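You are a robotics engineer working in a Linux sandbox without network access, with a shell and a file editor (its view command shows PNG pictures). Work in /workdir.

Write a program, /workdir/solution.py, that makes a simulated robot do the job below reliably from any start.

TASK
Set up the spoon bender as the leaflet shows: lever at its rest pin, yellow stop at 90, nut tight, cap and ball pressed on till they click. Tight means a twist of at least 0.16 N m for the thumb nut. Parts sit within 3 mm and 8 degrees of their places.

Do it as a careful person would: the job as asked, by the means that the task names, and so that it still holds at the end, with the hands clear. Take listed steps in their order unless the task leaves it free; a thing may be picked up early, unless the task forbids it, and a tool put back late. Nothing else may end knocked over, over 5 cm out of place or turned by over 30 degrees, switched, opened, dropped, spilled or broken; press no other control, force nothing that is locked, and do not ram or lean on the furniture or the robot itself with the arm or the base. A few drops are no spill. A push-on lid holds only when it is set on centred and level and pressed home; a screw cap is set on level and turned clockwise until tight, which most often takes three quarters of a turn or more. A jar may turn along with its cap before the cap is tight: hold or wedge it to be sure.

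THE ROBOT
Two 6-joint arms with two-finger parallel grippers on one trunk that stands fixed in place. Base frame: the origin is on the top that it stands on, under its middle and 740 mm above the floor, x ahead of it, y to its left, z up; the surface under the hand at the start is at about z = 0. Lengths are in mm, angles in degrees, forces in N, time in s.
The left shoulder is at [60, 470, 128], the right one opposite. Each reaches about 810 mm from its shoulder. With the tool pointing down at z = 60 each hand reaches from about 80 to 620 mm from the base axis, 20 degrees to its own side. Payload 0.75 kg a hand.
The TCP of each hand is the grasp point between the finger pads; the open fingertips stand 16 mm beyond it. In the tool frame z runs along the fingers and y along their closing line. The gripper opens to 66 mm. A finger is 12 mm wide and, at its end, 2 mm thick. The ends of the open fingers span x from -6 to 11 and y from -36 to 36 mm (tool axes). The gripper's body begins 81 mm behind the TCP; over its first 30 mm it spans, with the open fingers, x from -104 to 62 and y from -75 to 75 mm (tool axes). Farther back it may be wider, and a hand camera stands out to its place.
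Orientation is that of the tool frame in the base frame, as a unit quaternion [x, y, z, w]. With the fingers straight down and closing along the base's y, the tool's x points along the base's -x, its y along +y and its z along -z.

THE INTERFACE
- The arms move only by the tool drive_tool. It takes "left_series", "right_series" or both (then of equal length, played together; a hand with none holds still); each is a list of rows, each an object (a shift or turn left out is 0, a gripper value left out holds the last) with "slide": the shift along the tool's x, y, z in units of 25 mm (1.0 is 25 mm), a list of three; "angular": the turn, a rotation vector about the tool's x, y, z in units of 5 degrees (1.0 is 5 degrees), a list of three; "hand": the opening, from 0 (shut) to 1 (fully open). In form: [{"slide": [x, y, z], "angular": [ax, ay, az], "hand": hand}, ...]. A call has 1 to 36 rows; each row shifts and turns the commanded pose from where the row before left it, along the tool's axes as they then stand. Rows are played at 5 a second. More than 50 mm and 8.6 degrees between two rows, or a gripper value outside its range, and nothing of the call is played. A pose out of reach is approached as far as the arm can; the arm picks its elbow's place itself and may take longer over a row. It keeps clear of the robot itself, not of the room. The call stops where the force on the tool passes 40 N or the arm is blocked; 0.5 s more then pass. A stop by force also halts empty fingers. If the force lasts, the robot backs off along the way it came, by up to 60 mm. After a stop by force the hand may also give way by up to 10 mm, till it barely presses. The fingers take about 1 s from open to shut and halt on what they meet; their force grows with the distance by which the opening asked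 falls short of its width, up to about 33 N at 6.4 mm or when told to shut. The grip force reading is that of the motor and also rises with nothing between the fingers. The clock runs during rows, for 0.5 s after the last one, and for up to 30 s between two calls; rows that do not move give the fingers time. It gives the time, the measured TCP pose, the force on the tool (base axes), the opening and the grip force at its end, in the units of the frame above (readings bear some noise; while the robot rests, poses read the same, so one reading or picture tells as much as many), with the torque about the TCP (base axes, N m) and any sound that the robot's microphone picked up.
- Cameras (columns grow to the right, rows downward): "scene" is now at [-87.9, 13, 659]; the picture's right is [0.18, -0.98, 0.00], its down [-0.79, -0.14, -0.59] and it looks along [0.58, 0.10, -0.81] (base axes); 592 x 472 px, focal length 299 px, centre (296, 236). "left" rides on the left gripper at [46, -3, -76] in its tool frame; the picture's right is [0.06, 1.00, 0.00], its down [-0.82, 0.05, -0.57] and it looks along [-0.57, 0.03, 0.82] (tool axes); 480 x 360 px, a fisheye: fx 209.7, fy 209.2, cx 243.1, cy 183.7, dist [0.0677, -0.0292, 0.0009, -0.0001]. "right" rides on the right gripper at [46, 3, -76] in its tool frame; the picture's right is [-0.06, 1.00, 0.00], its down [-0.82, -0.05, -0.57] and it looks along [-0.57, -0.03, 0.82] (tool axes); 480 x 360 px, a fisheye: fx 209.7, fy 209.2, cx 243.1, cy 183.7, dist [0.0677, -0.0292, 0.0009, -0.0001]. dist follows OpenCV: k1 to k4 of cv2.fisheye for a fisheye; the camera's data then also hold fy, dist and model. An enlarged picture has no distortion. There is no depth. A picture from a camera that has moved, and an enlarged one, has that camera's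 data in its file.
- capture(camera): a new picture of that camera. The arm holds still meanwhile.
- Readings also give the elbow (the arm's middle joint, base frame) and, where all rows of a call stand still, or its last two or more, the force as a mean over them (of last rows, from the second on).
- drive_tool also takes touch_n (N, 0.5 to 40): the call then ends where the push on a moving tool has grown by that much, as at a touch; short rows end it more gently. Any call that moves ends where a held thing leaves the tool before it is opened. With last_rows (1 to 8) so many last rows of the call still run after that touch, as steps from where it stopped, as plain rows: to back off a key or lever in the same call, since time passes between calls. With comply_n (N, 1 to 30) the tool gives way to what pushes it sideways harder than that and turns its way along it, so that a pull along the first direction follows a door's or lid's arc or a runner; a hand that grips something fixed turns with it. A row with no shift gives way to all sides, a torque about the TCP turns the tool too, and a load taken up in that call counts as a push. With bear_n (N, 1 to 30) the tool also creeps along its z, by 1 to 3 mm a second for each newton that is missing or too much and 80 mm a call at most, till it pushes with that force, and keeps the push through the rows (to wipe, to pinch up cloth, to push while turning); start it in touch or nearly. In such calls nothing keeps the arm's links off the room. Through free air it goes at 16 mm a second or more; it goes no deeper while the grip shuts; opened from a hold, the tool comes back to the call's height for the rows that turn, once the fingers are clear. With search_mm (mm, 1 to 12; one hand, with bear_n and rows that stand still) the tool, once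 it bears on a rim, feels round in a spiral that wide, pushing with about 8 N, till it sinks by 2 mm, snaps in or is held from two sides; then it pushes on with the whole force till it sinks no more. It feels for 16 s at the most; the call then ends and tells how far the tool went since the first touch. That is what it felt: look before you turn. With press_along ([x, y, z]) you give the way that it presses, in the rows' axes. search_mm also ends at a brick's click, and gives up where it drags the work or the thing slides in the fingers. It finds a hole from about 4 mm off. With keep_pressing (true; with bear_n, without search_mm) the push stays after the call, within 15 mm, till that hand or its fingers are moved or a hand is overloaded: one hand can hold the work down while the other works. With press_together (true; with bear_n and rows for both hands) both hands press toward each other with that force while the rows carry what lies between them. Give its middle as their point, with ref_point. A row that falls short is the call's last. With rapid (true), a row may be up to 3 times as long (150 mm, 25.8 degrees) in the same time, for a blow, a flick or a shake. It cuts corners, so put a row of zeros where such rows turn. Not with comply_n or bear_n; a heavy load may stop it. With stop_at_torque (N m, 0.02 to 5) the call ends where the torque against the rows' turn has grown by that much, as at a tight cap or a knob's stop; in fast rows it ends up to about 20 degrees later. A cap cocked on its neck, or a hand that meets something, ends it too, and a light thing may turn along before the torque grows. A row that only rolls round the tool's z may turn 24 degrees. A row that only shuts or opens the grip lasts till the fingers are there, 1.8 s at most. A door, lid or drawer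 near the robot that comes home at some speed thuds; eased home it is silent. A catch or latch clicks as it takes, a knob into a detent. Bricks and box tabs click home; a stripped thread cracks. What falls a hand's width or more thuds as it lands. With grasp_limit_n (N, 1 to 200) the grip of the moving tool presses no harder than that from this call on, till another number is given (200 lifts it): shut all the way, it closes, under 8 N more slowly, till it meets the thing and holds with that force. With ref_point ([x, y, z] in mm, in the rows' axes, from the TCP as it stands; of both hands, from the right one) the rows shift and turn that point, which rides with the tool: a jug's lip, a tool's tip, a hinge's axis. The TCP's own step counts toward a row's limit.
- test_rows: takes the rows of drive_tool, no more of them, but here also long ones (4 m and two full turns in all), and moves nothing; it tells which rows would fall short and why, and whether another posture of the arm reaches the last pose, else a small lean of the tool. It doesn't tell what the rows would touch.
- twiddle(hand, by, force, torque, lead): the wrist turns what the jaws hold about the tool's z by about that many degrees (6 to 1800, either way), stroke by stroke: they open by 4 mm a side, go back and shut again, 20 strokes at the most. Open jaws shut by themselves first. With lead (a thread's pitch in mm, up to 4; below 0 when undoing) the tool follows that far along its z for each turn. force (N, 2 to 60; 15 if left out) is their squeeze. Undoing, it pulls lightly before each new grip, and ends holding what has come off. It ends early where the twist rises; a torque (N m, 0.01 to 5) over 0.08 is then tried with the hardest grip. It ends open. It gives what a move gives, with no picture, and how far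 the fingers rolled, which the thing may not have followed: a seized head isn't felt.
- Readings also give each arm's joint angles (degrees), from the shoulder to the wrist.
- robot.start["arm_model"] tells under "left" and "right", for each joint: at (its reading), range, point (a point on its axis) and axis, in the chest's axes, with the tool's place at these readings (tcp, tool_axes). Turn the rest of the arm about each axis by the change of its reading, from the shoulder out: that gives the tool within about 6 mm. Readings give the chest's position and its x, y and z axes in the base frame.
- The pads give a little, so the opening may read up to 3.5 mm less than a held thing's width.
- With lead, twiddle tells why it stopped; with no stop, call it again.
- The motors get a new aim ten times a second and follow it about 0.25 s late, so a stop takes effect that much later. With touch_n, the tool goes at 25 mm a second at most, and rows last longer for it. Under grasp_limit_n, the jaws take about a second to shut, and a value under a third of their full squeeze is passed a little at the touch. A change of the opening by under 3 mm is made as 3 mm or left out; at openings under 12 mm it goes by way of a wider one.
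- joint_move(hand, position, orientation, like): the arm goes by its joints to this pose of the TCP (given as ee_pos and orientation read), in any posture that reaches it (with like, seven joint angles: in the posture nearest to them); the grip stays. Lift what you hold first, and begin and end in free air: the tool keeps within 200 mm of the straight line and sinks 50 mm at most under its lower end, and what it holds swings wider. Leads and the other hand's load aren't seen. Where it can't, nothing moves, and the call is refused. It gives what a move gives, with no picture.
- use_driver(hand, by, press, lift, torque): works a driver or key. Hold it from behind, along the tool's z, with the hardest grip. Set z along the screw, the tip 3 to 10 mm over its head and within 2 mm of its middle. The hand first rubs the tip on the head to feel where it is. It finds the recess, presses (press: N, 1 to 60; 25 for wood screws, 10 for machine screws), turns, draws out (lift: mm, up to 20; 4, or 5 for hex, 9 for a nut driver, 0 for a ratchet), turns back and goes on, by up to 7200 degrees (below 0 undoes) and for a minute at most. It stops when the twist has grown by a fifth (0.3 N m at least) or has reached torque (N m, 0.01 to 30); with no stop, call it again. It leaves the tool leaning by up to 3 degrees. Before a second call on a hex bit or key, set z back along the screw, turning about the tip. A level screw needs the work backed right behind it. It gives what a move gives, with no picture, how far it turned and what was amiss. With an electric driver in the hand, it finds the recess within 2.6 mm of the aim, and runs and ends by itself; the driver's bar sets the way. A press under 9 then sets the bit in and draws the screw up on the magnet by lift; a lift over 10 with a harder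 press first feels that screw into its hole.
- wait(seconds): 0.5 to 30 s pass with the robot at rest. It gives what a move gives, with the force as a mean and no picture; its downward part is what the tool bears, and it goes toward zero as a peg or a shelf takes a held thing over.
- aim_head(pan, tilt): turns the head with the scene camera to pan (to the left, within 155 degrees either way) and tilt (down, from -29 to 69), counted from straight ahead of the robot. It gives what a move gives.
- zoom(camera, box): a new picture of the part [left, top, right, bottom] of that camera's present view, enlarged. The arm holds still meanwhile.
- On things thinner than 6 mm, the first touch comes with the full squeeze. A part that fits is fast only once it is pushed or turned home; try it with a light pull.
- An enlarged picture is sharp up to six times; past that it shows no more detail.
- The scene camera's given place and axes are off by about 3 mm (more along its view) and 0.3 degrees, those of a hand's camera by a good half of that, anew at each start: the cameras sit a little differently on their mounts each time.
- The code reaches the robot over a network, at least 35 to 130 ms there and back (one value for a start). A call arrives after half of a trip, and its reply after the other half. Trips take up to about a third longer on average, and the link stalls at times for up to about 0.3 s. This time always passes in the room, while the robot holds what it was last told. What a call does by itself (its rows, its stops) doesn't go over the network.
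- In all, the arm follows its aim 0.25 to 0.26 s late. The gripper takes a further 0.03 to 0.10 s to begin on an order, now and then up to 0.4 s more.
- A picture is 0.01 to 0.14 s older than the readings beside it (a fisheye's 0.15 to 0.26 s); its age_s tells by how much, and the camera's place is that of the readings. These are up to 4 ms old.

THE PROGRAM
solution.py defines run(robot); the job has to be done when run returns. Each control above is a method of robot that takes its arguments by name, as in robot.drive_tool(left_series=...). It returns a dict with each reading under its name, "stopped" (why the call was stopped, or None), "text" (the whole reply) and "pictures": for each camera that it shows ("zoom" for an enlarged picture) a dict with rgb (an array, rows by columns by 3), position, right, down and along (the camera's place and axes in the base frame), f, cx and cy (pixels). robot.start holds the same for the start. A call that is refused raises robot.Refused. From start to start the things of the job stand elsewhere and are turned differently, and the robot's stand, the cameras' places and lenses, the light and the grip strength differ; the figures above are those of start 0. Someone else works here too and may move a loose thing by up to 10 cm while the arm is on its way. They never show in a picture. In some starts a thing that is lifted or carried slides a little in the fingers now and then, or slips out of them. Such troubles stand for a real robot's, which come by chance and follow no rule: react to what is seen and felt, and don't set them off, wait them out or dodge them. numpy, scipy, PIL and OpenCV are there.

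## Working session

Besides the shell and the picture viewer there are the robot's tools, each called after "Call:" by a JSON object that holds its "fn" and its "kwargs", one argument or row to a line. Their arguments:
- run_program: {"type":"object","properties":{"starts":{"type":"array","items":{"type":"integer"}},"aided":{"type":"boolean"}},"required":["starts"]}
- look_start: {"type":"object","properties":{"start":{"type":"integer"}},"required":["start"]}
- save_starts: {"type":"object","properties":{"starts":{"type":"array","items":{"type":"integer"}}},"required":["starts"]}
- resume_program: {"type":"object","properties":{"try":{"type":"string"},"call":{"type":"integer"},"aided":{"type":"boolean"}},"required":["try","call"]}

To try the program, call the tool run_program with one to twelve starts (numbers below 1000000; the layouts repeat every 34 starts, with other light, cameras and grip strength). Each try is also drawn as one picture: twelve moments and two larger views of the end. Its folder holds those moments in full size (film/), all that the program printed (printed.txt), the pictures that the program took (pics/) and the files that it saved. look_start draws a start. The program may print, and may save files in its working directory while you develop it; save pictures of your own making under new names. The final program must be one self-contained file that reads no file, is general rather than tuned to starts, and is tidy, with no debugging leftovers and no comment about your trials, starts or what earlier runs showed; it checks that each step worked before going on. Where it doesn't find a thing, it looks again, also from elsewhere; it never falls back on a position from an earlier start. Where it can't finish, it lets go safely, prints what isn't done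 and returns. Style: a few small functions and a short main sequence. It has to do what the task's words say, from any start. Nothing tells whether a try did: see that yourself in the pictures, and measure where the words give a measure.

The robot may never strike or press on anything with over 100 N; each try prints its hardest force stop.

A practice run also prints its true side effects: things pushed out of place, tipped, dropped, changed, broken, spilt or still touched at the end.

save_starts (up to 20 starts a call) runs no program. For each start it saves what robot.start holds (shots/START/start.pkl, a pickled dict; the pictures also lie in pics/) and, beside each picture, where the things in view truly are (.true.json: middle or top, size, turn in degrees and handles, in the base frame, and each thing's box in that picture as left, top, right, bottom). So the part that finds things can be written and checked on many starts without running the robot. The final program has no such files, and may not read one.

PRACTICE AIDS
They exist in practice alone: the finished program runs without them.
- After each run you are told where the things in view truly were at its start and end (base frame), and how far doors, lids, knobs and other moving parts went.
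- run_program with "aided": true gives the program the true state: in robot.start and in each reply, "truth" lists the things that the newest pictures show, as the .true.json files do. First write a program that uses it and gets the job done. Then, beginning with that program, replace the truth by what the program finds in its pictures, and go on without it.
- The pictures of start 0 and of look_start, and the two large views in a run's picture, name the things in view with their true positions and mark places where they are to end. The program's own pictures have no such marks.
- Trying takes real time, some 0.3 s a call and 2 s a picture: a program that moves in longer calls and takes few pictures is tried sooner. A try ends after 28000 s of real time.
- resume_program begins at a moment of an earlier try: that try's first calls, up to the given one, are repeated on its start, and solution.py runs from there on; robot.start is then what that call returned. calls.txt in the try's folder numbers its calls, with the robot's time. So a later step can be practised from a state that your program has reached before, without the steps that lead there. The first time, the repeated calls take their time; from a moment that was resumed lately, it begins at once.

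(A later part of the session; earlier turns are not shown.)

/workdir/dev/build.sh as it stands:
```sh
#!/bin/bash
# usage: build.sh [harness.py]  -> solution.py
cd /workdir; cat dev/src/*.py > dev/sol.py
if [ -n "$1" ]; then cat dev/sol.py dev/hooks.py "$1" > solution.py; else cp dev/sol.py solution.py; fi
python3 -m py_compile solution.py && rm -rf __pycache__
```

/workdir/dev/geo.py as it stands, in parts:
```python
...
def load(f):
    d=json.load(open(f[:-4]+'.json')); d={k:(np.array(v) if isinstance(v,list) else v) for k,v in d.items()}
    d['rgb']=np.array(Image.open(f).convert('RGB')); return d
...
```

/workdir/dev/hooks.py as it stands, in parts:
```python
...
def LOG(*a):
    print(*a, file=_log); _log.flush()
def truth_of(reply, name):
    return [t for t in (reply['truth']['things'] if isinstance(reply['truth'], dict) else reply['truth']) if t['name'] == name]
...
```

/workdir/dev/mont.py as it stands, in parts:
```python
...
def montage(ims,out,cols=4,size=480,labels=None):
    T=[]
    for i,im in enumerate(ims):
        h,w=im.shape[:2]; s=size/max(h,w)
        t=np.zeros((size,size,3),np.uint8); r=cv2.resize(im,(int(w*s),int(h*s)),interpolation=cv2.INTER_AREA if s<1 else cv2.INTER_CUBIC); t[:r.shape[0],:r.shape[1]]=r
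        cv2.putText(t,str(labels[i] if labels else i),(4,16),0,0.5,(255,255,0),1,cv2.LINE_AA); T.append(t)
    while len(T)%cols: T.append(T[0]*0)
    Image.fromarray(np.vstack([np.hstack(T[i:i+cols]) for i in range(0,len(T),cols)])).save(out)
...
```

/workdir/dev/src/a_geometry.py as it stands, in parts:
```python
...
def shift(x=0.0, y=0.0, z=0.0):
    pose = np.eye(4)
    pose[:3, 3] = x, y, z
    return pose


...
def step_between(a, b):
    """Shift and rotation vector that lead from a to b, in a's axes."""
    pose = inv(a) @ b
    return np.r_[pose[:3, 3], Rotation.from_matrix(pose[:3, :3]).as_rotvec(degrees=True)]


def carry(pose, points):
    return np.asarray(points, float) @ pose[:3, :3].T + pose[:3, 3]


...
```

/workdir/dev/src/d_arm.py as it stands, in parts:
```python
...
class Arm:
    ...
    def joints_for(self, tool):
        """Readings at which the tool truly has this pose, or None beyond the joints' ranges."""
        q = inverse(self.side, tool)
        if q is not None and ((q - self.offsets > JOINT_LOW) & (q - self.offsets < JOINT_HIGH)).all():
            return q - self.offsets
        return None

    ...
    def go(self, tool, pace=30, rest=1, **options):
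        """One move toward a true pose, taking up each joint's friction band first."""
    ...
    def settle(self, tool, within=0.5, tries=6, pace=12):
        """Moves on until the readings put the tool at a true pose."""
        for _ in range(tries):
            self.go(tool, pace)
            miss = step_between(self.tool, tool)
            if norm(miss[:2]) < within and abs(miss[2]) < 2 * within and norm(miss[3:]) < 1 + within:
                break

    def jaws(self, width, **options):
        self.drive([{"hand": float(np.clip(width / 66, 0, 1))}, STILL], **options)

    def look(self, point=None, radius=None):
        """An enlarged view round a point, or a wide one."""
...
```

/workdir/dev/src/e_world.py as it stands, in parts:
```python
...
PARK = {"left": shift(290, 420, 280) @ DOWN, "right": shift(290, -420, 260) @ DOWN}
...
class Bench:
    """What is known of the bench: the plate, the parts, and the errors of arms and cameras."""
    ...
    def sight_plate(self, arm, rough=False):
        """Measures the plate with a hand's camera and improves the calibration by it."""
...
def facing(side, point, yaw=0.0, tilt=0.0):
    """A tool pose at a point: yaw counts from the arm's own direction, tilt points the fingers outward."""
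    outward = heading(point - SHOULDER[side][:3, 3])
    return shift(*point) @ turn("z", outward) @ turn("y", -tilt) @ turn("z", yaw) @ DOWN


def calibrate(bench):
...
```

```bash
cd /workdir && cat dev/src/d_arm.py dev/src/e_world.py dev/hooks.py dev/p4.py
```

```text
# ---------------------------------------------------------------- the arms

SHOULDER = {"left": shift(60, 470, 128), "right": shift(60, -470, 128)}
JOINT_SIGN = {"left": np.array([-1, 1, 1, -1, 1, -1]), "right": np.ones(6)}
JOINT_LOW = np.array([-170, -100, 6, -100, 14, -168])
JOINT_HIGH = np.array([170, 67, 172, 100, 122, 168])
UPPER_ARM, FOREARM, HAND = (60, 0, 300), 300, 200
PLAY = np.array([0.22, 0.55, 0.42, 0.05, 0.05, 0.2])      # half of each joint's friction band
DOWN = turn("y", 180)
STILL = {"slide": [0, 0, 0]}


def forward(side, q):
    elbow = SHOULDER[side] @ turn("z", q[0]) @ turn("y", q[1]) @ shift(*UPPER_ARM)
    wrist = elbow @ turn("y", q[2]) @ shift(z=FOREARM)
    return wrist @ turn("z", q[3]) @ turn("y", q[4]) @ turn("z", q[5]) @ shift(z=HAND)


def inverse(side, tool):
    """Joint angles for a tool pose, or None if it is out of reach."""
    x, y, z = carry(inv(SHOULDER[side]) @ tool, [0, 0, -HAND])
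    upper, crank = norm(UPPER_ARM), np.arctan2(UPPER_ARM[0], UPPER_ARM[2])
    cosine = (x * x + y * y + z * z - upper ** 2 - FOREARM ** 2) / (2 * upper * FOREARM)
    if abs(cosine) > 1:
        return None
    bend = np.arccos(cosine)
    rise = np.arctan2(np.hypot(x, y), z) - np.arctan2(FOREARM * np.sin(bend), upper + FOREARM * cosine)
    q = np.degrees([np.arctan2(y, x), rise - crank, bend + crank])
    wrist = turn("y", -q[1] - q[2]) @ turn("z", -q[0]) @ tool
    return np.r_[q, heading(wrist[:2, 2]), lean(wrist[:3, 2]), heading([-wrist[2, 0], wrist[2, 1]])]


def rows_through(poses):
    steps = [step_between(a, b) for a, b in zip(poses, poses[1:])]
    return [{"slide": list(step[:3] / 25), "angular": list(step[3:] / 5)} for step in steps]


class Arm:
    """One arm: its readings, the errors found in them, and its moves in true coordinates."""

    def __init__(self, robot, side):
        self.robot, self.side = robot, side
        self.offsets, self.camera_error = np.zeros(6), np.eye(4)
        self.slack = np.zeros(6)
        self.read(robot.start)
        self.lens = robot.start["pictures"][side]
        self.nominal_mount = inv(self.reading) @ camera_pose(self.lens)
        self.aim = self.q - [0, 0.9, 0.5, 0, 0, 0]

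    def read(self, reply):
        self.reply, self.width = reply, reply[self.side + "_gripper_width"]
        self.reading = shift(*reply[self.side + "_ee_pos"])
        self.reading[:3, :3] = Rotation.from_quat(reply[self.side + "_orientation"]).as_matrix()
        q = np.delete(reply[self.side + "_joint angles"], 2) * JOINT_SIGN[self.side]
        grain = np.repeat([0.05, 0.04], 3)
        self.q = q + least_squares(
            lambda d: np.r_[step_between(self.reading, forward(self.side, q + d)) / grain, d / 0.03],
            np.zeros(6), max_nfev=2).x

    @property
    def tool(self):
        return forward(self.side, self.q + self.offsets)

    @property
    def mount(self):
        return self.nominal_mount @ self.camera_error

    def joints_for(self, tool):
        """Readings at which the tool truly has this pose, or None beyond the joints' ranges."""
        q = inverse(self.side, tool)
        if q is not None and ((q - self.offsets > JOINT_LOW) & (q - self.offsets < JOINT_HIGH)).all():
            return q - self.offsets
        return None

    def drive(self, rows, **options):
        for first in range(0, len(rows), 36):
            self.read(self.robot.drive_tool(**{self.side + "_series": rows[first:first + 36]}, **options))
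            if self.reply["stopped"]:
                break
        return self.reply["stopped"]

    def way(self, start, end, pace):
        """Tool poses between two postures: the TCP goes straight, the wrist joints turn evenly."""
        a, b = forward(self.side, start), forward(self.side, end)
        swing = abs(end - start) @ [0.7, 0.3, 0.3, 0.8, 0.8, 1]
        count = int(max(norm(b[:3, 3] - a[:3, 3]) / pace, min(swing / 7, abs(end - start).sum() / 6))) + 1
        return [placed(forward(self.side, start + t * (end - start)), a[:3, 3] + t * (b - a)[:3, 3])
                for t in np.linspace(0, 1, count + 1)]

    def go(self, tool, pace=30, rest=1, **options):
        """One move toward a true pose, taking up each joint's friction band first."""
        q = inverse(self.side, tool)
        if q is None:
            raise Trouble("a pose is out of reach")
        before, change = self.q, q - self.offsets - self.q
        slack = np.where(abs(change) > 0.04, np.sign(change) * PLAY, self.slack)
        taken_up = self.aim + slack - self.slack
        poses = [forward(self.side, self.aim)] + self.way(taken_up, taken_up + change, pace)[1:]
        lead = self.aim - self.q
        stopped = self.drive(rows_through(poses) + [STILL] * rest, **options)
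        self.aim = self.q + lead if stopped else taken_up + change
        moved = self.q - before
        self.slack = np.where(abs(moved) > 0.1, np.sign(moved) * PLAY, slack - 0.3 * np.sign(change) * PLAY)
        if stopped and not options:
            raise Trouble("the arm met something: " + stopped)
        return stopped

    def settle(self, tool, within=0.5, tries=6, pace=12):
        """Moves on until the readings put the tool at a true pose."""
        for _ in range(tries):
            self.go(tool, pace)
            miss = step_between(self.tool, tool)
            if norm(miss[:2]) < within and abs(miss[2]) < 2 * within and norm(miss[3:]) < 1 + within:
                break

    def jaws(self, width, **options):
        self.drive([{"hand": float(np.clip(width / 66, 0, 1))}, STILL], **options)

    def look(self, point=None, radius=None):
        """An enlarged view round a point, or a wide one."""
        box = [100, 0, 380, 280]
        if point is not None:
            local = carry(inv(self.tool @ self.mount), point)
            angle = np.arctan2(norm(local[:2]), local[2])
            bent = angle * np.polyval([*self.lens["dist"][::-1], 1], angle ** 2) * self.lens["f"]
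            half = np.clip(radius / norm(local) * self.lens["f"], 40, 140)
            middle = local[:2] / norm(local[:2]) * bent + [self.lens["cx"], self.lens["cy"]]
            middle = np.clip(middle, half, [480 - half, 360 - half])
            box = [*(middle - half), *(middle + half)]
        picture = self.robot.zoom(camera=self.side, box=[int(v) for v in box])["pictures"]["zoom"]
        raw = camera_pose(picture)
        view = View(picture, self.tool @ inv(forward(self.side, self.q)) @ raw @ self.camera_error)
        view.raw, view.q, view.tool = raw, self.q, view.pose @ inv(self.mount)
        return view


# ---------------------------------------------------------------- the bench

PARK = {"left": shift(290, 420, 280) @ DOWN, "right": shift(290, -420, 260) @ DOWN}
ARM_SPREAD = [1, 0.5, 0.7, 3, 3, 3] + [1.2] * 3 + [0.2] * 3      # joint offsets, camera mount
HEAD_SPREAD = [2.5, 2.5, 5, 0.3, 0.3, 0.3]


class Bench:
    """What is known of the bench: the plate, the parts, and the errors of arms and cameras."""

    def __init__(self, robot):
        self.robot = robot
        self.arms = {side: Arm(robot, side) for side in ("left", "right")}
        self.head_error, self.plate, self.first_plate = np.eye(4), None, None
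        self.sightings, self.errors = [], np.zeros(33)

    def look(self, point=None, radius=None):
        """The scene camera's view round a point, or its whole view."""
        if point is None:
            picture = self.overview = self.robot.capture(camera="scene")["pictures"]["scene"]
        else:
            whole = View(self.overview, camera_pose(self.overview) @ self.head_error)
            half = max(radius * whole.f / norm(point - whole.pose[:3, 3]), 39) * np.array([1.254, 1])
            middle = np.clip(whole.pixels(point), half, whole.size - half)
            box = [int(v) for v in (*(middle - half), *(middle + half))]
            picture = self.robot.zoom(camera="scene", box=box)["pictures"]["zoom"]
        view = View(picture, camera_pose(picture) @ self.head_error)
        view.raw = camera_pose(picture)
        return view

    def find_plate(self):
        view = self.look()
        red, green, blue = np.moveaxis(view.rgb, 2, 0)
        spots = view.on_level(np.argwhere((blue > 1.5 * red + 4) & (blue > 1.15 * green))[:, ::-1], PLATE_TOP)
        spots = spots[(spots[:, 0] > 80) & (spots[:, 0] < 700)]
        if len(spots) < 200:
            raise Trouble("the plate is not in view")
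        spots = spots[norm(spots - np.median(spots, axis=0), axis=1) < 150]
        view = self.look(spots.mean(0), 125)
        middle = shift(-np.mean(PLATE[:2]), -np.mean(PLATE[2:]))
        guesses = [shift(*spots.mean(0)) @ turn("z", yaw) @ middle for yaw in range(0, 360, 30)]
        fit = max((refine([view], plate_shape, guess, [30, 30, 6, 0.5, 0.5, 30], (40, 30, 20, 12, 8, 4, 3, 2))
                   for guess in guesses), key=lambda fit: fit.support)
        if fit.support < 0.55:
            raise Trouble("the plate is not clearly seen")
        self.first_plate = shift(*fit.pose[:2, 3], PLATE_TOP) @ turn("z", heading(fit.pose[:2, 0]))
        self.learn(None, view, fit)

    def sight_plate(self, arm, rough=False):
        """Measures the plate with a hand's camera and improves the calibration by it."""
        view = arm.look()
        spread, reaches = ([15] * 3 + [5] * 3, (50, 40, 30, 20, 12, 8, 4, 3, 2)) if rough else \
            ([3] * 3 + [1] * 3, (12, 8, 4, 3, 2))
        fit = refine([view], plate_shape, self.plate, spread, reaches)
        if fit.support > 0.3:
            self.learn(arm, view, fit)
        return fit.support

    def learn(self, arm, view, fit):
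        """Refits all errors to the sightings of the plate so far."""
        tool = np.diag([0.3] * 3 + [0.08] * 3) ** 2
        root = np.linalg.cholesky(inv(inv(fit.weight + 1e-6 * np.eye(6)) + tool)).T
        self.sightings.append((arm, getattr(view, "q", None), view.raw, inv(view.pose) @ fit.pose, root))
        spread = np.r_[ARM_SPREAD, ARM_SPREAD, HEAD_SPREAD, 50, 50, 10]

        def misfit(errors):
            self.adopt(errors)
            misses = [errors / spread]
            for arm, q, raw, seen, root in self.sightings:
                camera = raw @ self.head_error if arm is None else \
                    forward(arm.side, q + arm.offsets) @ inv(forward(arm.side, q)) @ raw @ arm.camera_error
                misses.append(root @ step_between(camera @ seen, self.plate))
            return np.concatenate(misses)

        self.adopt(least_squares(misfit, self.errors, max_nfev=4, x_scale=spread).x)

    def adopt(self, errors):
        self.errors = errors
        for arm, own in zip(self.arms.values(), errors[:24].reshape(2, 12)):
            arm.offsets, arm.camera_error = own[:6], nudge(own[6:])
        self.head_error = nudge(errors[24:30])
        self.plate = self.first_plate @ shift(*errors[30:32]) @ turn("z", errors[32])


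def facing(side, point, yaw=0.0, tilt=0.0):
    """A tool pose at a point: yaw counts from the arm's own direction, tilt points the fingers outward."""
    outward = heading(point - SHOULDER[side][:3, 3])
    return shift(*point) @ turn("z", outward) @ turn("y", -tilt) @ turn("z", yaw) @ DOWN


def calibrate(bench):
    for side, arm in bench.arms.items():
        arm.go(PARK[side])
        arm.jaws(66)
    bench.robot.aim_head(pan=15, tilt=57)
    bench.find_plate()
    middle = carry(bench.plate, [25, 10, 0])
    left, right = bench.arms.values()
    for k, (offset, yaw, tilt) in enumerate([((0, 0, 140), 0, 0), ((0, 0, 110), 70, 0), ((-50, 40, 110), 0, 28),
                                             ((-10, 0, 110), -60, 0), ((-30, -90, 110), -90, -8)]):
        left.go(facing("left", middle + offset, yaw, tilt), rest=3)
        bench.sight_plate(left, rough=k < 3)
    left.go(PARK["left"])
    for k, (offset, yaw, tilt) in enumerate([((-60, -130, 160), 0, 35), ((-110, -150, 130), 30, 15),
                                             ((-10, -130, 130), -40, 30)]):
        right.go(facing("right", middle + offset, yaw, tilt), rest=3)
        bench.sight_plate(right, rough=True)
    right.go(PARK["right"])



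import pickle, time
np.set_printoptions(suppress=True, linewidth=200, precision=2)
_log = open('log.txt', 'w')
def LOG(*a):
    print(*a, file=_log); _log.flush()
def truth_of(reply, name):
    return [t for t in (reply['truth']['things'] if isinstance(reply['truth'], dict) else reply['truth']) if t['name'] == name]
_vi = View.__init__
def _vinit(self, picture, pose):
    _vi(self, picture, pose); self.picture = picture
View.__init__ = _vinit
def run(robot):
    b=Bench(robot); sp=b.sight_plate
    def sight(arm,rough=False):
        t=time.time(); s=sp(arm,rough); LOG(arm.side,'%.2f'%s,b.errors[:12] if arm.side=='left' else b.errors[12:24],b.errors[24:],time.time()-t); return s
    b.sight_plate=sight
    calibrate(b); LOG(b.plate)
    r=robot.capture(camera='scene'); out=[]
    L,R=b.arms.values()
    for name in ('thumb nut','roller','forming die','spacer ring','ball handle','bending lever','push cap','angle stop','tall stop'):
        t=truth_of(r,name)[0]; c=np.array(t['centre']); arm=L if c[1]>-20 else R
        if name=='push cap': L.go(PARK['left'])
        for yaw,tilt,d in ((0,0,50),(60,0,45),(0,30,55),(0,48,60)):
            if c[0]>480: tilt=max(tilt,30); yaw/=3
            T=facing(arm.side,c,yaw,tilt)@shift(8,0,-d-t['size'][2]/2)
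            if arm.joints_for(T) is None: continue
            arm.go(shift(z=50)@T); arm.settle(T); LOG(name,step_between(arm.tool,T))
            v=arm.look(c,max(t['size'])*0.8 if name!='bending lever' else 100); out.append((name,t,v.picture,v.pose,v.tool,arm.mount))
        arm.go(shift(z=80)@T)
    R.go(PARK['right'])
    for arm in (L,R):
        arm.go(facing(arm.side,np.array([230,300 if arm is L else -100,200])))
        for w in (66,30):
            arm.jaws(w); v=arm.look(carry(arm.tool,[0,0,10]),w*.5+14); out.append(('finger',arm.width,v.picture,v.pose,v.tool,arm.mount))
        arm.go(PARK[arm.side])
    for yaw,tilt in ((0,40),(60,25),(-60,25),(0,0)):
        c=carry(b.plate,[0,0,40]); T=facing('left',c,yaw,tilt)@shift(z=-70); L.jaws(66); L.go(T,rest=3); b.sight_plate(L)
        v=L.look(c,35); out.append(('post',b.plate,v.picture,v.pose,v.tool,L.mount))
        v=L.look(carry(b.plate,[88,-20,10]),35); out.append(('rest',b.plate,v.picture,v.pose,v.tool,L.mount))
    pickle.dump(out,open('log.pkl','wb'))
```

```bash
cd /workdir && ls view runs runs/008_start1 shots/0 shots/0/pics start0/pics && cat dev/mont.py && python3 -c "
import json
d=json.load(open('shots/1/pics/000_scene.true.json'))
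print(json.dumps(d)[:3500])"
```

```text
runs:
002_start1
003_start1
004_start1
005_start1
006_start1
006_start10
006_start4
007_start1
007_start4
008_start1

runs/008_start1:
calls.txt
film
film.png
log.txt
pics
printed.txt
solution.py

shots/0:
pics
start.pkl

shots/0/pics:
000_left.json
000_left.png
000_left.true.json
000_right.json
000_right.png
000_right.true.json
000_scene.json
000_scene.png
000_scene.true.json

start0/pics:
000_left.json
000_left.png
000_right.json
000_right.png
000_scene.json
000_scene.png

view:
m.png
m2.png
starts0.png
starts12.png
starts18.png
starts6.png
import sys,glob,numpy as np,cv2
from PIL import Image
def montage(ims,out,cols=4,size=480,labels=None):
    T=[]
    for i,im in enumerate(ims):
        h,w=im.shape[:2]; s=size/max(h,w)
        t=np.zeros((size,size,3),np.uint8); r=cv2.resize(im,(int(w*s),int(h*s)),interpolation=cv2.INTER_AREA if s<1 else cv2.INTER_CUBIC); t[:r.shape[0],:r.shape[1]]=r
        cv2.putText(t,str(labels[i] if labels else i),(4,16),0,0.5,(255,255,0),1,cv2.LINE_AA); T.append(t)
    while len(T)%cols: T.append(T[0]*0)
    Image.fromarray(np.vstack([np.hstack(T[i:i+cols]) for i in range(0,len(T),cols)])).save(out)
if __name__=='__main__':
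    out,cols,size=sys.argv[1],int(sys.argv[2]),int(sys.argv[3]); fs=sys.argv[4:]
    montage([np.array(Image.open(f).convert('RGB')) for f in fs],out,cols,size,[f.split('/')[-1][:-4] for f in fs])
{"time_s": 0.0, "things": [{"name": "spacer ring", "centre": [182.0, 179.0, 4.0], "size": [34.0, 34.0, 8.0], "yaw": 57.0, "tilt": 0, "foot_top_z": [0.0, 8.0], "box": [289, 283, 302, 296]}, {"name": "bending lever", "centre": [344.0, 2.0, 22.0], "size": [177.0, 30.0, 44.0], "yaw": 5.0, "tilt": 0, "foot_top_z": [0.0, 44.0], "box": [364, 243, 387, 298]}, {"name": "forming die", "centre": [389.0, 391.0, 12.0], "size": [36.0, 36.0, 24.0], "yaw": -175.0, "tilt": 0, "foot_top_z": [0.0, 24.0], "box": [262, 204, 273, 217]}, {"name": "roller", "centre": [239.0, 410.0, 12.0], "size": [26.0, 26.0, 24.0], "yaw": 82.0, "tilt": 0, "foot_top_z": [0.0, 24.0], "box": [232, 235, 242, 246]}, {"name": "tall stop", "centre": [577.0, -72.0, 33.0], "size": [24.0, 24.0, 58.0], "yaw": -97.0, "tilt": 0, "foot_top_z": [4.0, 62.0], "box": [417, 208, 430, 222]}, {"name": "angle stop", "centre": [338.0, -98.0, 21.0], "size": [16.0, 16.0, 42.0], "yaw": 88.0, "tilt": 0, "foot_top_z": [0.0, 42.0], "box": [408, 276, 419, 287]}, {"name": "thumb nut", "centre": [245.0, 494.0, 12.0], "size": [32.0, 32.0, 24.0], "yaw": 178.0, "tilt": 0, "foot_top_z": [0.0, 24.0], "box": [210, 223, 221, 234]}, {"name": "push cap", "centre": [145.0, -58.0, 8.0], "size": [18.0, 18.0, 16.0], "yaw": 172.0, "tilt": 0, "foot_top_z": [0.0, 16.0], "box": [372, 339, 381, 348]}, {"name": "ball handle", "centre": [179.0, 81.0, 15.0], "size": [33.0, 33.0, 50.0], "yaw": 116.0, "tilt": 80, "foot_top_z": [-10.0, 40.0], "box": [320, 294, 336, 314]}, {"name": "leaflet", "centre": [624.0, -490.0, 133.0], "size": [420.0, 193.0, 265.0], "yaw": -90.0, "tilt":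 0, "foot_top_z": [0.0, 265.0], "box": [487, 157, 592, 297]}, {"name": "long tube", "centre": [380.0, -290.0, 10.0], "size": [224.0, 20.0, 20.0], "yaw": 0.0, "tilt": 0, "foot_top_z": [0.0, 20.0], "box": [479, 266, 497, 344]}, {"name": "clamp bar", "centre": [370.0, -690.0, 6.0], "size": [25.0, 128.0, 12.0], "yaw": -90.0, "tilt": 0, "foot_top_z": [0.0, 12.0]}, {"name": "long tube", "centre": [400.0, -230.0, 10.0], "size": [224.0, 20.0, 20.0], "yaw": 0.0, "tilt": 0, "foot_top_z": [0.0, 20.0], "box": [454, 253, 475, 326]}, {"name": "locating stop", "centre": [442.0, -757.0, 29.0], "size": [25.0, 25.0, 50.0], "yaw": -90.0, "tilt": 0, "foot_top_z": [4.0, 54.0]}, {"name": "locating stop", "centre": [498.0, -757.0, 29.0], "size": [25.0, 25.0, 50.0], "yaw": -90.0, "tilt": 0, "foot_top_z": [4.0, 54.0]}, {"name": "short tube", "centre": [360.0, -170.0, 10.0], "size": [83.0, 20.0, 20.0], "yaw": 0.0, "tilt": 0, "foot_top_z": [0.0, 20.0], "box": [432, 274, 448, 305]}]}
```

View /workdir/start0/pics/000_scene.png

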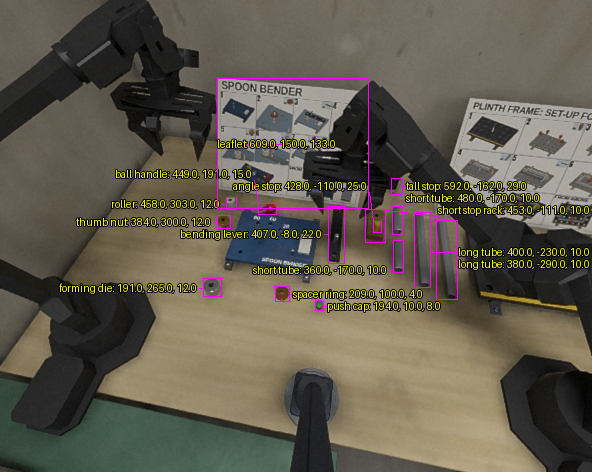

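```bash
cd /workdir && cat > dev/p4.py <<'EOF'
def run(robot):
    b=Bench(robot); sp=b.sight_plate
    def sight(arm,rough=False):
        t=time.time(); s=sp(arm,rough); LOG(arm.side,'%.2f'%s,b.errors[:12] if arm.side=='left' else b.errors[12:24],b.errors[24:],time.time()-t); return s
    b.sight_plate=sight
    for pan,tilt in ((150,35),(85,40),(-150,35)):
        robot.aim_head(pan=pan,tilt=tilt); r=robot.capture(camera='scene')
        for t in (r['truth']['things'] if isinstance(r['truth'],dict) else r['truth']):
            if max(t['size'])>150: LOG(pan,t['name'],t['centre'],t['size'],t['yaw'])
    calibrate(b); LOG(b.plate)
    out=[]
    L,R=b.arms.values()
    for name in ('thumb nut','roller','forming die','spacer ring','ball handle','bending lever','push cap','angle stop','tall stop'):
        L.go(PARK['left']) if name=='push cap' else None
        r=robot.capture(camera='scene')
        t=truth_of(r,name)
        if not t: LOG('no',name); continue
        t=t[0]; c=np.array(t['centre']); arm=L if c[1]>-20 else R
        last=None
        for yaw,tilt,d in ((0,0,50),(60,0,45),(0,25,55),(0,45,60)):
            if c[0]>480: tilt=max(tilt,30); yaw/=3
            T=facing(arm.side,c,yaw,tilt)@shift(8,0,-d-t['size'][2]/2)
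            q=arm.joints_for(T)
            if q is None or q[1]<-35: continue
            arm.go(shift(z=50)@T); arm.settle(T); LOG(name,step_between(arm.tool,T)); last=T
            tt=truth_of(robot.capture(camera=arm.side),name); t=tt[0] if tt else t
            v=arm.look(np.array(t['centre']),max(t['size'])*0.8 if name!='bending lever' else 100); out.append((name,t,v.picture,v.pose,v.tool,arm.mount))
        if last is not None: arm.go(shift(z=80)@last)
    R.go(PARK['right'])
    for arm in (L,R):
        arm.go(facing(arm.side,np.array([230,300 if arm is L else -100,200])))
        for w in (66,30):
            arm.jaws(w); v=arm.look(carry(arm.tool,[0,0,10]),w*.5+14); out.append(('finger',arm.width,v.picture,v.pose,v.tool,arm.mount))
        arm.go(PARK[arm.side])
    for yaw,tilt in ((0,40),(60,25),(-60,25),(0,0)):
        c=carry(b.plate,[0,0,40]); T=facing('left',c,yaw,tilt)@shift(z=-70); L.jaws(66)
        if L.joints_for(T) is None or L.joints_for(T)[1]<-35: continue
        L.go(T,rest=3); b.sight_plate(L)
        v=L.look(c,35); out.append(('post',b.plate,v.picture,v.pose,v.tool,L.mount))
        v=L.look(carry(b.plate,[88,-20,10]),35); out.append(('rest',b.plate,v.picture,v.pose,v.tool,L.mount))
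    pickle.dump(out,open('log.pkl','wb'))
EOF
dev/build.sh dev/p4.py
```

```text
(no output)
```

Call:
{"fn": "run_program", "kwargs": {
  "starts": [1,4],
  "aided": true
}}

```text
start 1: the program ran to its end; ended at 367 s after 301 calls; force stops 0; side effects: none; picture: runs/009_start1/film.png
truly, at the start (base frame, mm): spacer ring middle [182.0, 179.0, 4.0], turned 57.0 degrees; bending lever middle [344.0, 2.0, 22.0], turned 5.0 degrees; forming die middle [389.0, 391.0, 12.0], turned -175.0 degrees; roller middle [239.0, 410.0, 12.0], turned 82.0 degrees; tall stop middle [577.0, -72.0, 33.0], turned -97.0 degrees; angle stop middle [338.0, -98.0, 21.0], turned 88.0 degrees; thumb nut middle [245.0, 494.0, 12.0], turned 178.0 degrees; push cap middle [145.0, -58.0, 8.0], turned 172.0 degrees; ball handle middle [179.0, 81.0, 15.0], turned 116.0 degrees; leaflet middle [624.0, -490.0, 133.0], turned -90.0 degrees; long tube middle [380.0, -290.0, 10.0], turned 0.0 degrees; clamp bar middle [370.0, -690.0, 6.0], turned -90.0 degrees; long tube middle [400.0, -230.0, 10.0], turned 0.0 degrees; locating stop middle [442.0, -757.0, 29.0], turned -90.0 degrees; locating stop middle [498.0, -757.0, 29.0], turned -90.0 degrees; short tube middle [360.0, -170.0, 10.0], turned 0.0 degrees
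truly, at the end (base frame, mm): spacer ring middle [182.0, 179.0, 4.0], turned 57.0 degrees; bending lever middle [344.0, 2.0, 22.0], turned 5.0 degrees; forming die middle [389.0, 391.0, 12.0], turned -175.0 degrees; roller middle [239.0, 410.0, 12.0], turned 82.0 degrees; tall stop middle [577.0, -72.0, 33.0], turned -97.0 degrees; angle stop middle [338.0, -98.0, 21.0], turned 88.0 degrees; thumb nut middle [245.0, 494.0, 12.0], turned 178.0 degrees; push cap middle [145.0, -58.0, 8.0], turned 172.0 degrees; ball handle middle [179.0, 81.0, 15.0], turned 116.0 degrees; leaflet middle [609.0, 208.0, 133.0], turned -88.0 degrees; long tube middle [380.0, -290.0, 10.0], turned 0.0 degrees; long tube middle [400.0, -230.0, 10.0], turned 0.0 degrees; short stop rack middle [552.0, -69.0, 10.0], turned -97.0 degrees; short tube middle [360.0, -170.0, 10.0], turned 0.0 degrees; clamp bar middle [370.0, -690.0, 6.0], turned -90.0 degrees; leaflet middle [624.0, -490.0, 133.0], turned -90.0 degrees

start 4: the program ran to its end; ended at 339 s after 283 calls; force stops 0; side effects: none; picture: runs/009_start4/film.png
truly, at the start (base frame, mm): spacer ring middle [275.0, 429.0, 4.0], turned 99.0 degrees; bending lever middle [283.0, 52.0, 22.0], turned -11.0 degrees; forming die middle [207.0, 194.0, 12.0], turned 159.0 degrees; roller middle [353.0, 389.0, 12.0], turned 21.0 degrees; tall stop middle [539.0, -31.0, 29.0], turned -87.0 degrees; angle stop middle [521.0, 55.0, 21.0], turned -59.0 degrees; thumb nut middle [474.0, 351.0, 12.0], turned -135.0 degrees; push cap middle [181.0, -19.0, 8.0], turned 44.0 degrees; ball handle middle [370.0, -60.0, 15.0], turned -116.0 degrees; leaflet middle [624.0, -440.0, 133.0], turned -90.0 degrees;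 clamp bar middle [370.0, -640.0, 6.0], turned -90.0 degrees; leaflet middle [616.0, 330.0, 133.0], turned -92.0 degrees; locating stop middle [442.0, -707.0, 29.0], turned -90.0 degrees; long tube middle [380.0, -240.0, 10.0], turned 0.0 degrees; square stop rack middle [470.0, -735.0, 12.0], turned -90.0 degrees; locating stop middle [442.0, -763.0, 29.0], turned -90.0 degrees
truly, at the end (base frame, mm): spacer ring middle [275.0, 429.0, 4.0], turned 99.0 degrees; bending lever middle [283.0, 52.0, 22.0], turned -11.0 degrees; forming die middle [207.0, 194.0, 12.0], turned 159.0 degrees; roller middle [353.0, 389.0, 12.0], turned 21.0 degrees; tall stop middle [539.0, -31.0, 29.0], turned -87.0 degrees; angle stop middle [521.0, 55.0, 21.0], turned -59.0 degrees; thumb nut middle [474.0, 351.0, 12.0], turned -135.0 degrees; push cap middle [181.0, -19.0, 8.0], turned 44.0 degrees; ball handle middle [370.0, -60.0, 15.0], turned -116.0 degrees; leaflet middle [616.0, 330.0, 133.0], turned -92.0 degrees; short stop rack middle [460.0, -40.0, 10.0], turned -90.0 degrees; long tube middle [380.0, -240.0, 10.0], turned 0.0 degrees; clamp bar middle [370.0, -640.0, 6.0], turned -90.0 degrees; long tube middle [400.0, -180.0, 10.0], turned 0.0 degrees; short tube middle [360.0, -120.0, 10.0], turned 0.0 degrees; leaflet middle [624.0, -440.0, 133.0], turned -90.0 degrees
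```

```bash
cd /workdir && cat runs/009_start1/log.txt | cut -c1-220; grep -E "^-?(150|85)" runs/009_start4/log.txt; ls runs/009_start1/pics | head -20; python3 dev/mont.py view/m.png 3 592 $(ls runs/009_start1/pics/*scene.png | head -3)
```

```text
150 bending lever [344.0, 2.0, 22.0] [177.0, 30.0, 44.0] 5.0
150 leaflet [624.0, -490.0, 133.0] [420.0, 193.0, 265.0] -90.0
150 long tube [380.0, -290.0, 10.0] [224.0, 20.0, 20.0] 0.0
150 long tube [400.0, -230.0, 10.0] [224.0, 20.0, 20.0] 0.0
85 bending lever [344.0, 2.0, 22.0] [177.0, 30.0, 44.0] 5.0
85 leaflet [624.0, -490.0, 133.0] [420.0, 193.0, 265.0] -90.0
85 long tube [380.0, -290.0, 10.0] [224.0, 20.0, 20.0] 0.0
85 long tube [400.0, -230.0, 10.0] [224.0, 20.0, 20.0] 0.0
-150 bending lever [344.0, 2.0, 22.0] [177.0, 30.0, 44.0] 5.0
-150 leaflet [624.0, -490.0, 133.0] [420.0, 193.0, 265.0] -90.0
-150 long tube [380.0, -290.0, 10.0] [224.0, 20.0, 20.0] 0.0
-150 long tube [400.0, -230.0, 10.0] [224.0, 20.0, 20.0] 0.0
left 0.92 [-0.05  0.02 -0.05 -0.19 -0.9  -3.15 -0.08  0.03  0.03 -0.    0.01 -0.01] [-0.34 -0.44 -1.17  0.03  0.07 -0.05  0.51  0.15 -0.01] 0.6340363025665283
left 0.91 [ 0.03  0.03 -0.09 -0.25 -0.65 -3.15 -0.46  0.22  0.14 -0.09  0.02  0.01] [-0.59 -0.23 -1.38  0.02  0.04 -0.07  0.04 -0.42  0.02] 0.706817626953125
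left 0.72 [-0.01 -0.14  0.26 -0.57 -0.72 -3.27 -0.23 -0.21 -0.73 -0.2   0.03  0.01] [-0.42  1.34 -3.14 -0.05 -0.02 -0.2   0.09 -3.67  0.18] 0.8164353370666504
left 0.91 [-0.09 -0.21  0.39 -0.56 -0.82 -3.37 -0.27  0.5  -0.38 -0.13  0.07  0.04] [-0.29  1.38 -3.2  -0.05 -0.02 -0.21  0.28 -3.7   0.19] 0.6425299644470215
left 0.90 [-0.03 -0.17  0.39 -0.57 -0.87 -3.27 -0.19  0.64 -0.56 -0.13  0.08  0.05] [-0.44  1.1  -2.87 -0.04 -0.01 -0.19  0.07 -3.17  0.16] 0.6705427169799805
right 0.75 [-0.09 -0.23 -0.01  1.02 -0.28  1.24 -0.01 -0.04 -0.25 -0.02 -0.    0.01] [-0.4   0.71 -2.45 -0.02 -0.04 -0.24 -0.48 -2.59  0.24] 0.718148946762085
right 0.57 [ 0.02  0.    0.13  1.45 -0.88  0.84 -2.54  1.05 -1.23  0.04 -0.2  -0.07] [ 0.03  0.52 -2.29 -0.01 -0.08 -0.34 -0.62 -2.32  0.36] 0.8333237171173096
right 0.73 [-0.12 -0.12 -0.26  1.77 -0.31  0.41 -3.6   0.75 -1.06  0.27 -0.07  0.05] [ 0.57  0.44 -2.25 -0.   -0.11 -0.45 -0.58 -2.22  0.5 ] 0.8091549873352051
[[  0.01   1.     0.   327.2 ]
 [ -1.     0.01   0.   179.9 ]
 [  0.     0.     1.    28.  ]
 [  0.     0.     0.     1.  ]]
thumb nut [ 1.91 -0.72  2.33  0.08  0.51  0.07]
thumb nut [ 1.43  1.04  2.87 -0.57  0.38  0.18]
roller [-0.01  0.03 -0.87  0.29 -0.28  0.13]
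roller [ 1.02  1.91  2.78 -0.38  0.26 -0.08]
forming die [ 0.96  0.37 -0.69 -0.07  0.04  0.07]
forming die [ 1.23  0.47  2.34 -0.13  0.03  0.26]
forming die [-0.32 -0.01 -0.4  -0.03 -0.23 -0.27]
spacer ring [ 0.52  0.53  1.43  0.18  0.33 -0.49]
spacer ring [-0.74 -0.6  -1.61  0.43 -0.28  0.14]
spacer ring [ 2.04  2.51  2.32 -0.16  0.53  0.04]
ball handle [ 0.11  1.24  1.38  0.21  0.01 -0.33]
ball handle [-0.32  0.01  0.1  -0.1   0.2   0.21]
ball handle [-0.14  0.2   1.65 -0.07  0.24  0.16]
bending lever [-0.3  -0.06  0.44 -0.06  0.27 -0.14]
bending lever [-0.47  0.55  0.54 -0.12 -0.03  0.01]
bending lever [ 0.2   0.09 -0.89  0.02 -0.17 -0.15]
push cap [ 0.82 -0.19  0.36  0.19 -0.1  -0.12]
push cap [-0.66 -0.1  -1.76  0.07  0.16 -0.03]
push cap [-2.17 -0.26 -0.29 -0.08 -0.26  0.12]
angle stop [ 0.28  0.1   0.83  0.3   0.18 -0.08]
angle stop [-0.14 -0.29 -0.3   0.33 -0.01  0.03]
angle stop [-0.01  1.44 -0.16 -0.09  0.14  0.01]
tall stop [-0.48 -0.4  -0.55 -0.16 -0.08  0.07]
tall stop [ 0.4   0.2   0.45 -0.04  0.04  0.09]
tall stop [-0.68 -1.37  0.07  0.47  0.02  0.17]
tall stop [ 1.43  0.4   1.01 -0.03  0.03  0.45]
left 0.66 [ 0.21 -0.19  0.34 -0.72 -0.76 -3.37 -0.11  0.47 -0.24 -0.1   0.1   0.06] [ 0.62  0.77 -2.62 -0.02 -0.13 -0.5  -0.7  -2.95  0.56] 0.8050930500030518
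left 0.83 [ 0.24 -0.19  0.34 -0.7  -0.77 -3.3  -0.03  0.4  -0.21 -0.13  0.08  0.04] [ 0.48  0.6  -2.42 -0.01 -0.12 -0.47 -0.8  -2.63  0.53] 0.8890848159790039
left 0.83 [ 0.32 -0.19  0.39 -0.69 -0.85 -3.15 -0.17  0.9  -0.23 -0.05  0.07  0.04] [ 0.22  0.27 -2.03  0.   -0.11 -0.42 -1.   -1.98  0.46] 0.8165416717529297
left 0.83 [ 0.35 -0.2   0.39 -0.71 -0.84 -3.1  -0.31  0.83 -0.24 -0.06  0.09  0.05] [ 0.06  0.19 -1.93  0.01 -0.11 -0.4  -1.18 -1.85  0.44] 0.8214783668518066
150 bending lever [283.0, 52.0, 22.0] [177.0, 30.0, 44.0] -11.0
150 leaflet [624.0, -440.0, 133.0] [420.0, 193.0, 265.0] -90.0
150 leaflet [616.0, 330.0, 133.0] [420.0, 193.0, 265.0] -92.0
150 long tube [380.0, -240.0, 10.0] [224.0, 20.0, 20.0] 0.0
150 long tube [400.0, -180.0, 10.0] [224.0, 20.0, 20.0] 0.0
85 bending lever [283.0, 52.0, 22.0] [177.0, 30.0, 44.0] -11.0
85 leaflet [624.0, -440.0, 133.0] [420.0, 193.0, 265.0] -90.0
85 leaflet [616.0, 330.0, 133.0] [420.0, 193.0, 265.0] -92.0
85 long tube [380.0, -240.0, 10.0] [224.0, 20.0, 20.0] 0.0
85 long tube [400.0, -180.0, 10.0] [224.0, 20.0, 20.0] 0.0
-150 bending lever [283.0, 52.0, 22.0] [177.0, 30.0, 44.0] -11.0
-150 leaflet [624.0, -440.0, 133.0] [420.0, 193.0, 265.0] -90.0
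-150 leaflet [616.0, 330.0, 133.0] [420.0, 193.0, 265.0] -92.0
-150 long tube [380.0, -240.0, 10.0] [224.0, 20.0, 20.0] 0.0
-150 long tube [400.0, -180.0, 10.0] [224.0, 20.0, 20.0] 0.0
000_left.json
000_left.png
000_right.json
000_right.png
000_scene.json
000_scene.png
002_scene.json
002_scene.png
004_scene.json
004_scene.png
006_scene.json
006_scene.png
013_scene.json
013_scene.png
014_zoom.json
014_zoom.png
016_zoom.json
016_zoom.png
019_zoom.json
019_zoom.png
```

View /workdir/view/m.png

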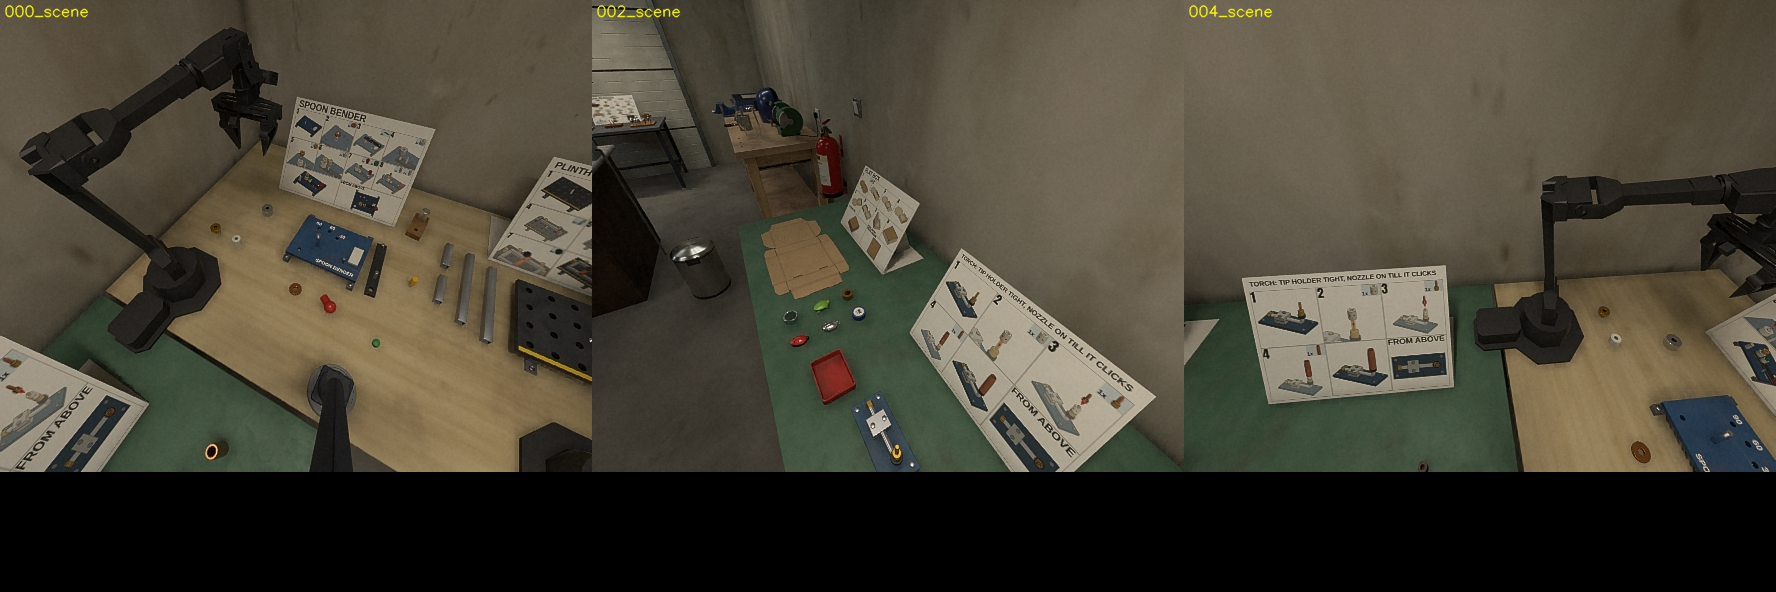

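```bash
cd /workdir && cat > dev/cl.py <<'EOF'
import pickle,sys
sys.path.insert(0,'dev')
from mont import montage
out=pickle.load(open(sys.argv[1],'rb'))
for i,o in enumerate(out): print(i,o[0],end='; ')
sel=[int(a) for a in sys.argv[4:]]
if sel: montage([out[i][2]['rgb'] for i in sel],'view/m.png',int(sys.argv[2]),int(sys.argv[3]),['%d %s'%(i,out[i][0]) for i in sel])
EOF
python3 dev/cl.py runs/009_start1/log.pkl 5 360 0 1 2 3 4 5 6 7 8 9 10 11 12 13 14 15 16 17 18 19 20 21 22 23 24
```

```text
0 thumb nut; 1 thumb nut; 2 roller; 3 roller; 4 forming die; 5 forming die; 6 forming die; 7 spacer ring; 8 spacer ring; 9 spacer ring; 10 ball handle; 11 ball handle; 12 ball handle; 13 bending lever; 14 bending lever; 15 bending lever; 16 push cap; 17 push cap; 18 push cap; 19 angle stop; 20 angle stop; 21 angle stop; 22 tall stop; 23 tall stop; 24 tall stop; 25 tall stop; 26 finger; 27 finger; 28 finger; 29 finger; 30 post; 31 rest; 32 post; 33 rest; 34 post; 35 rest; 36 post; 37 rest; 
```

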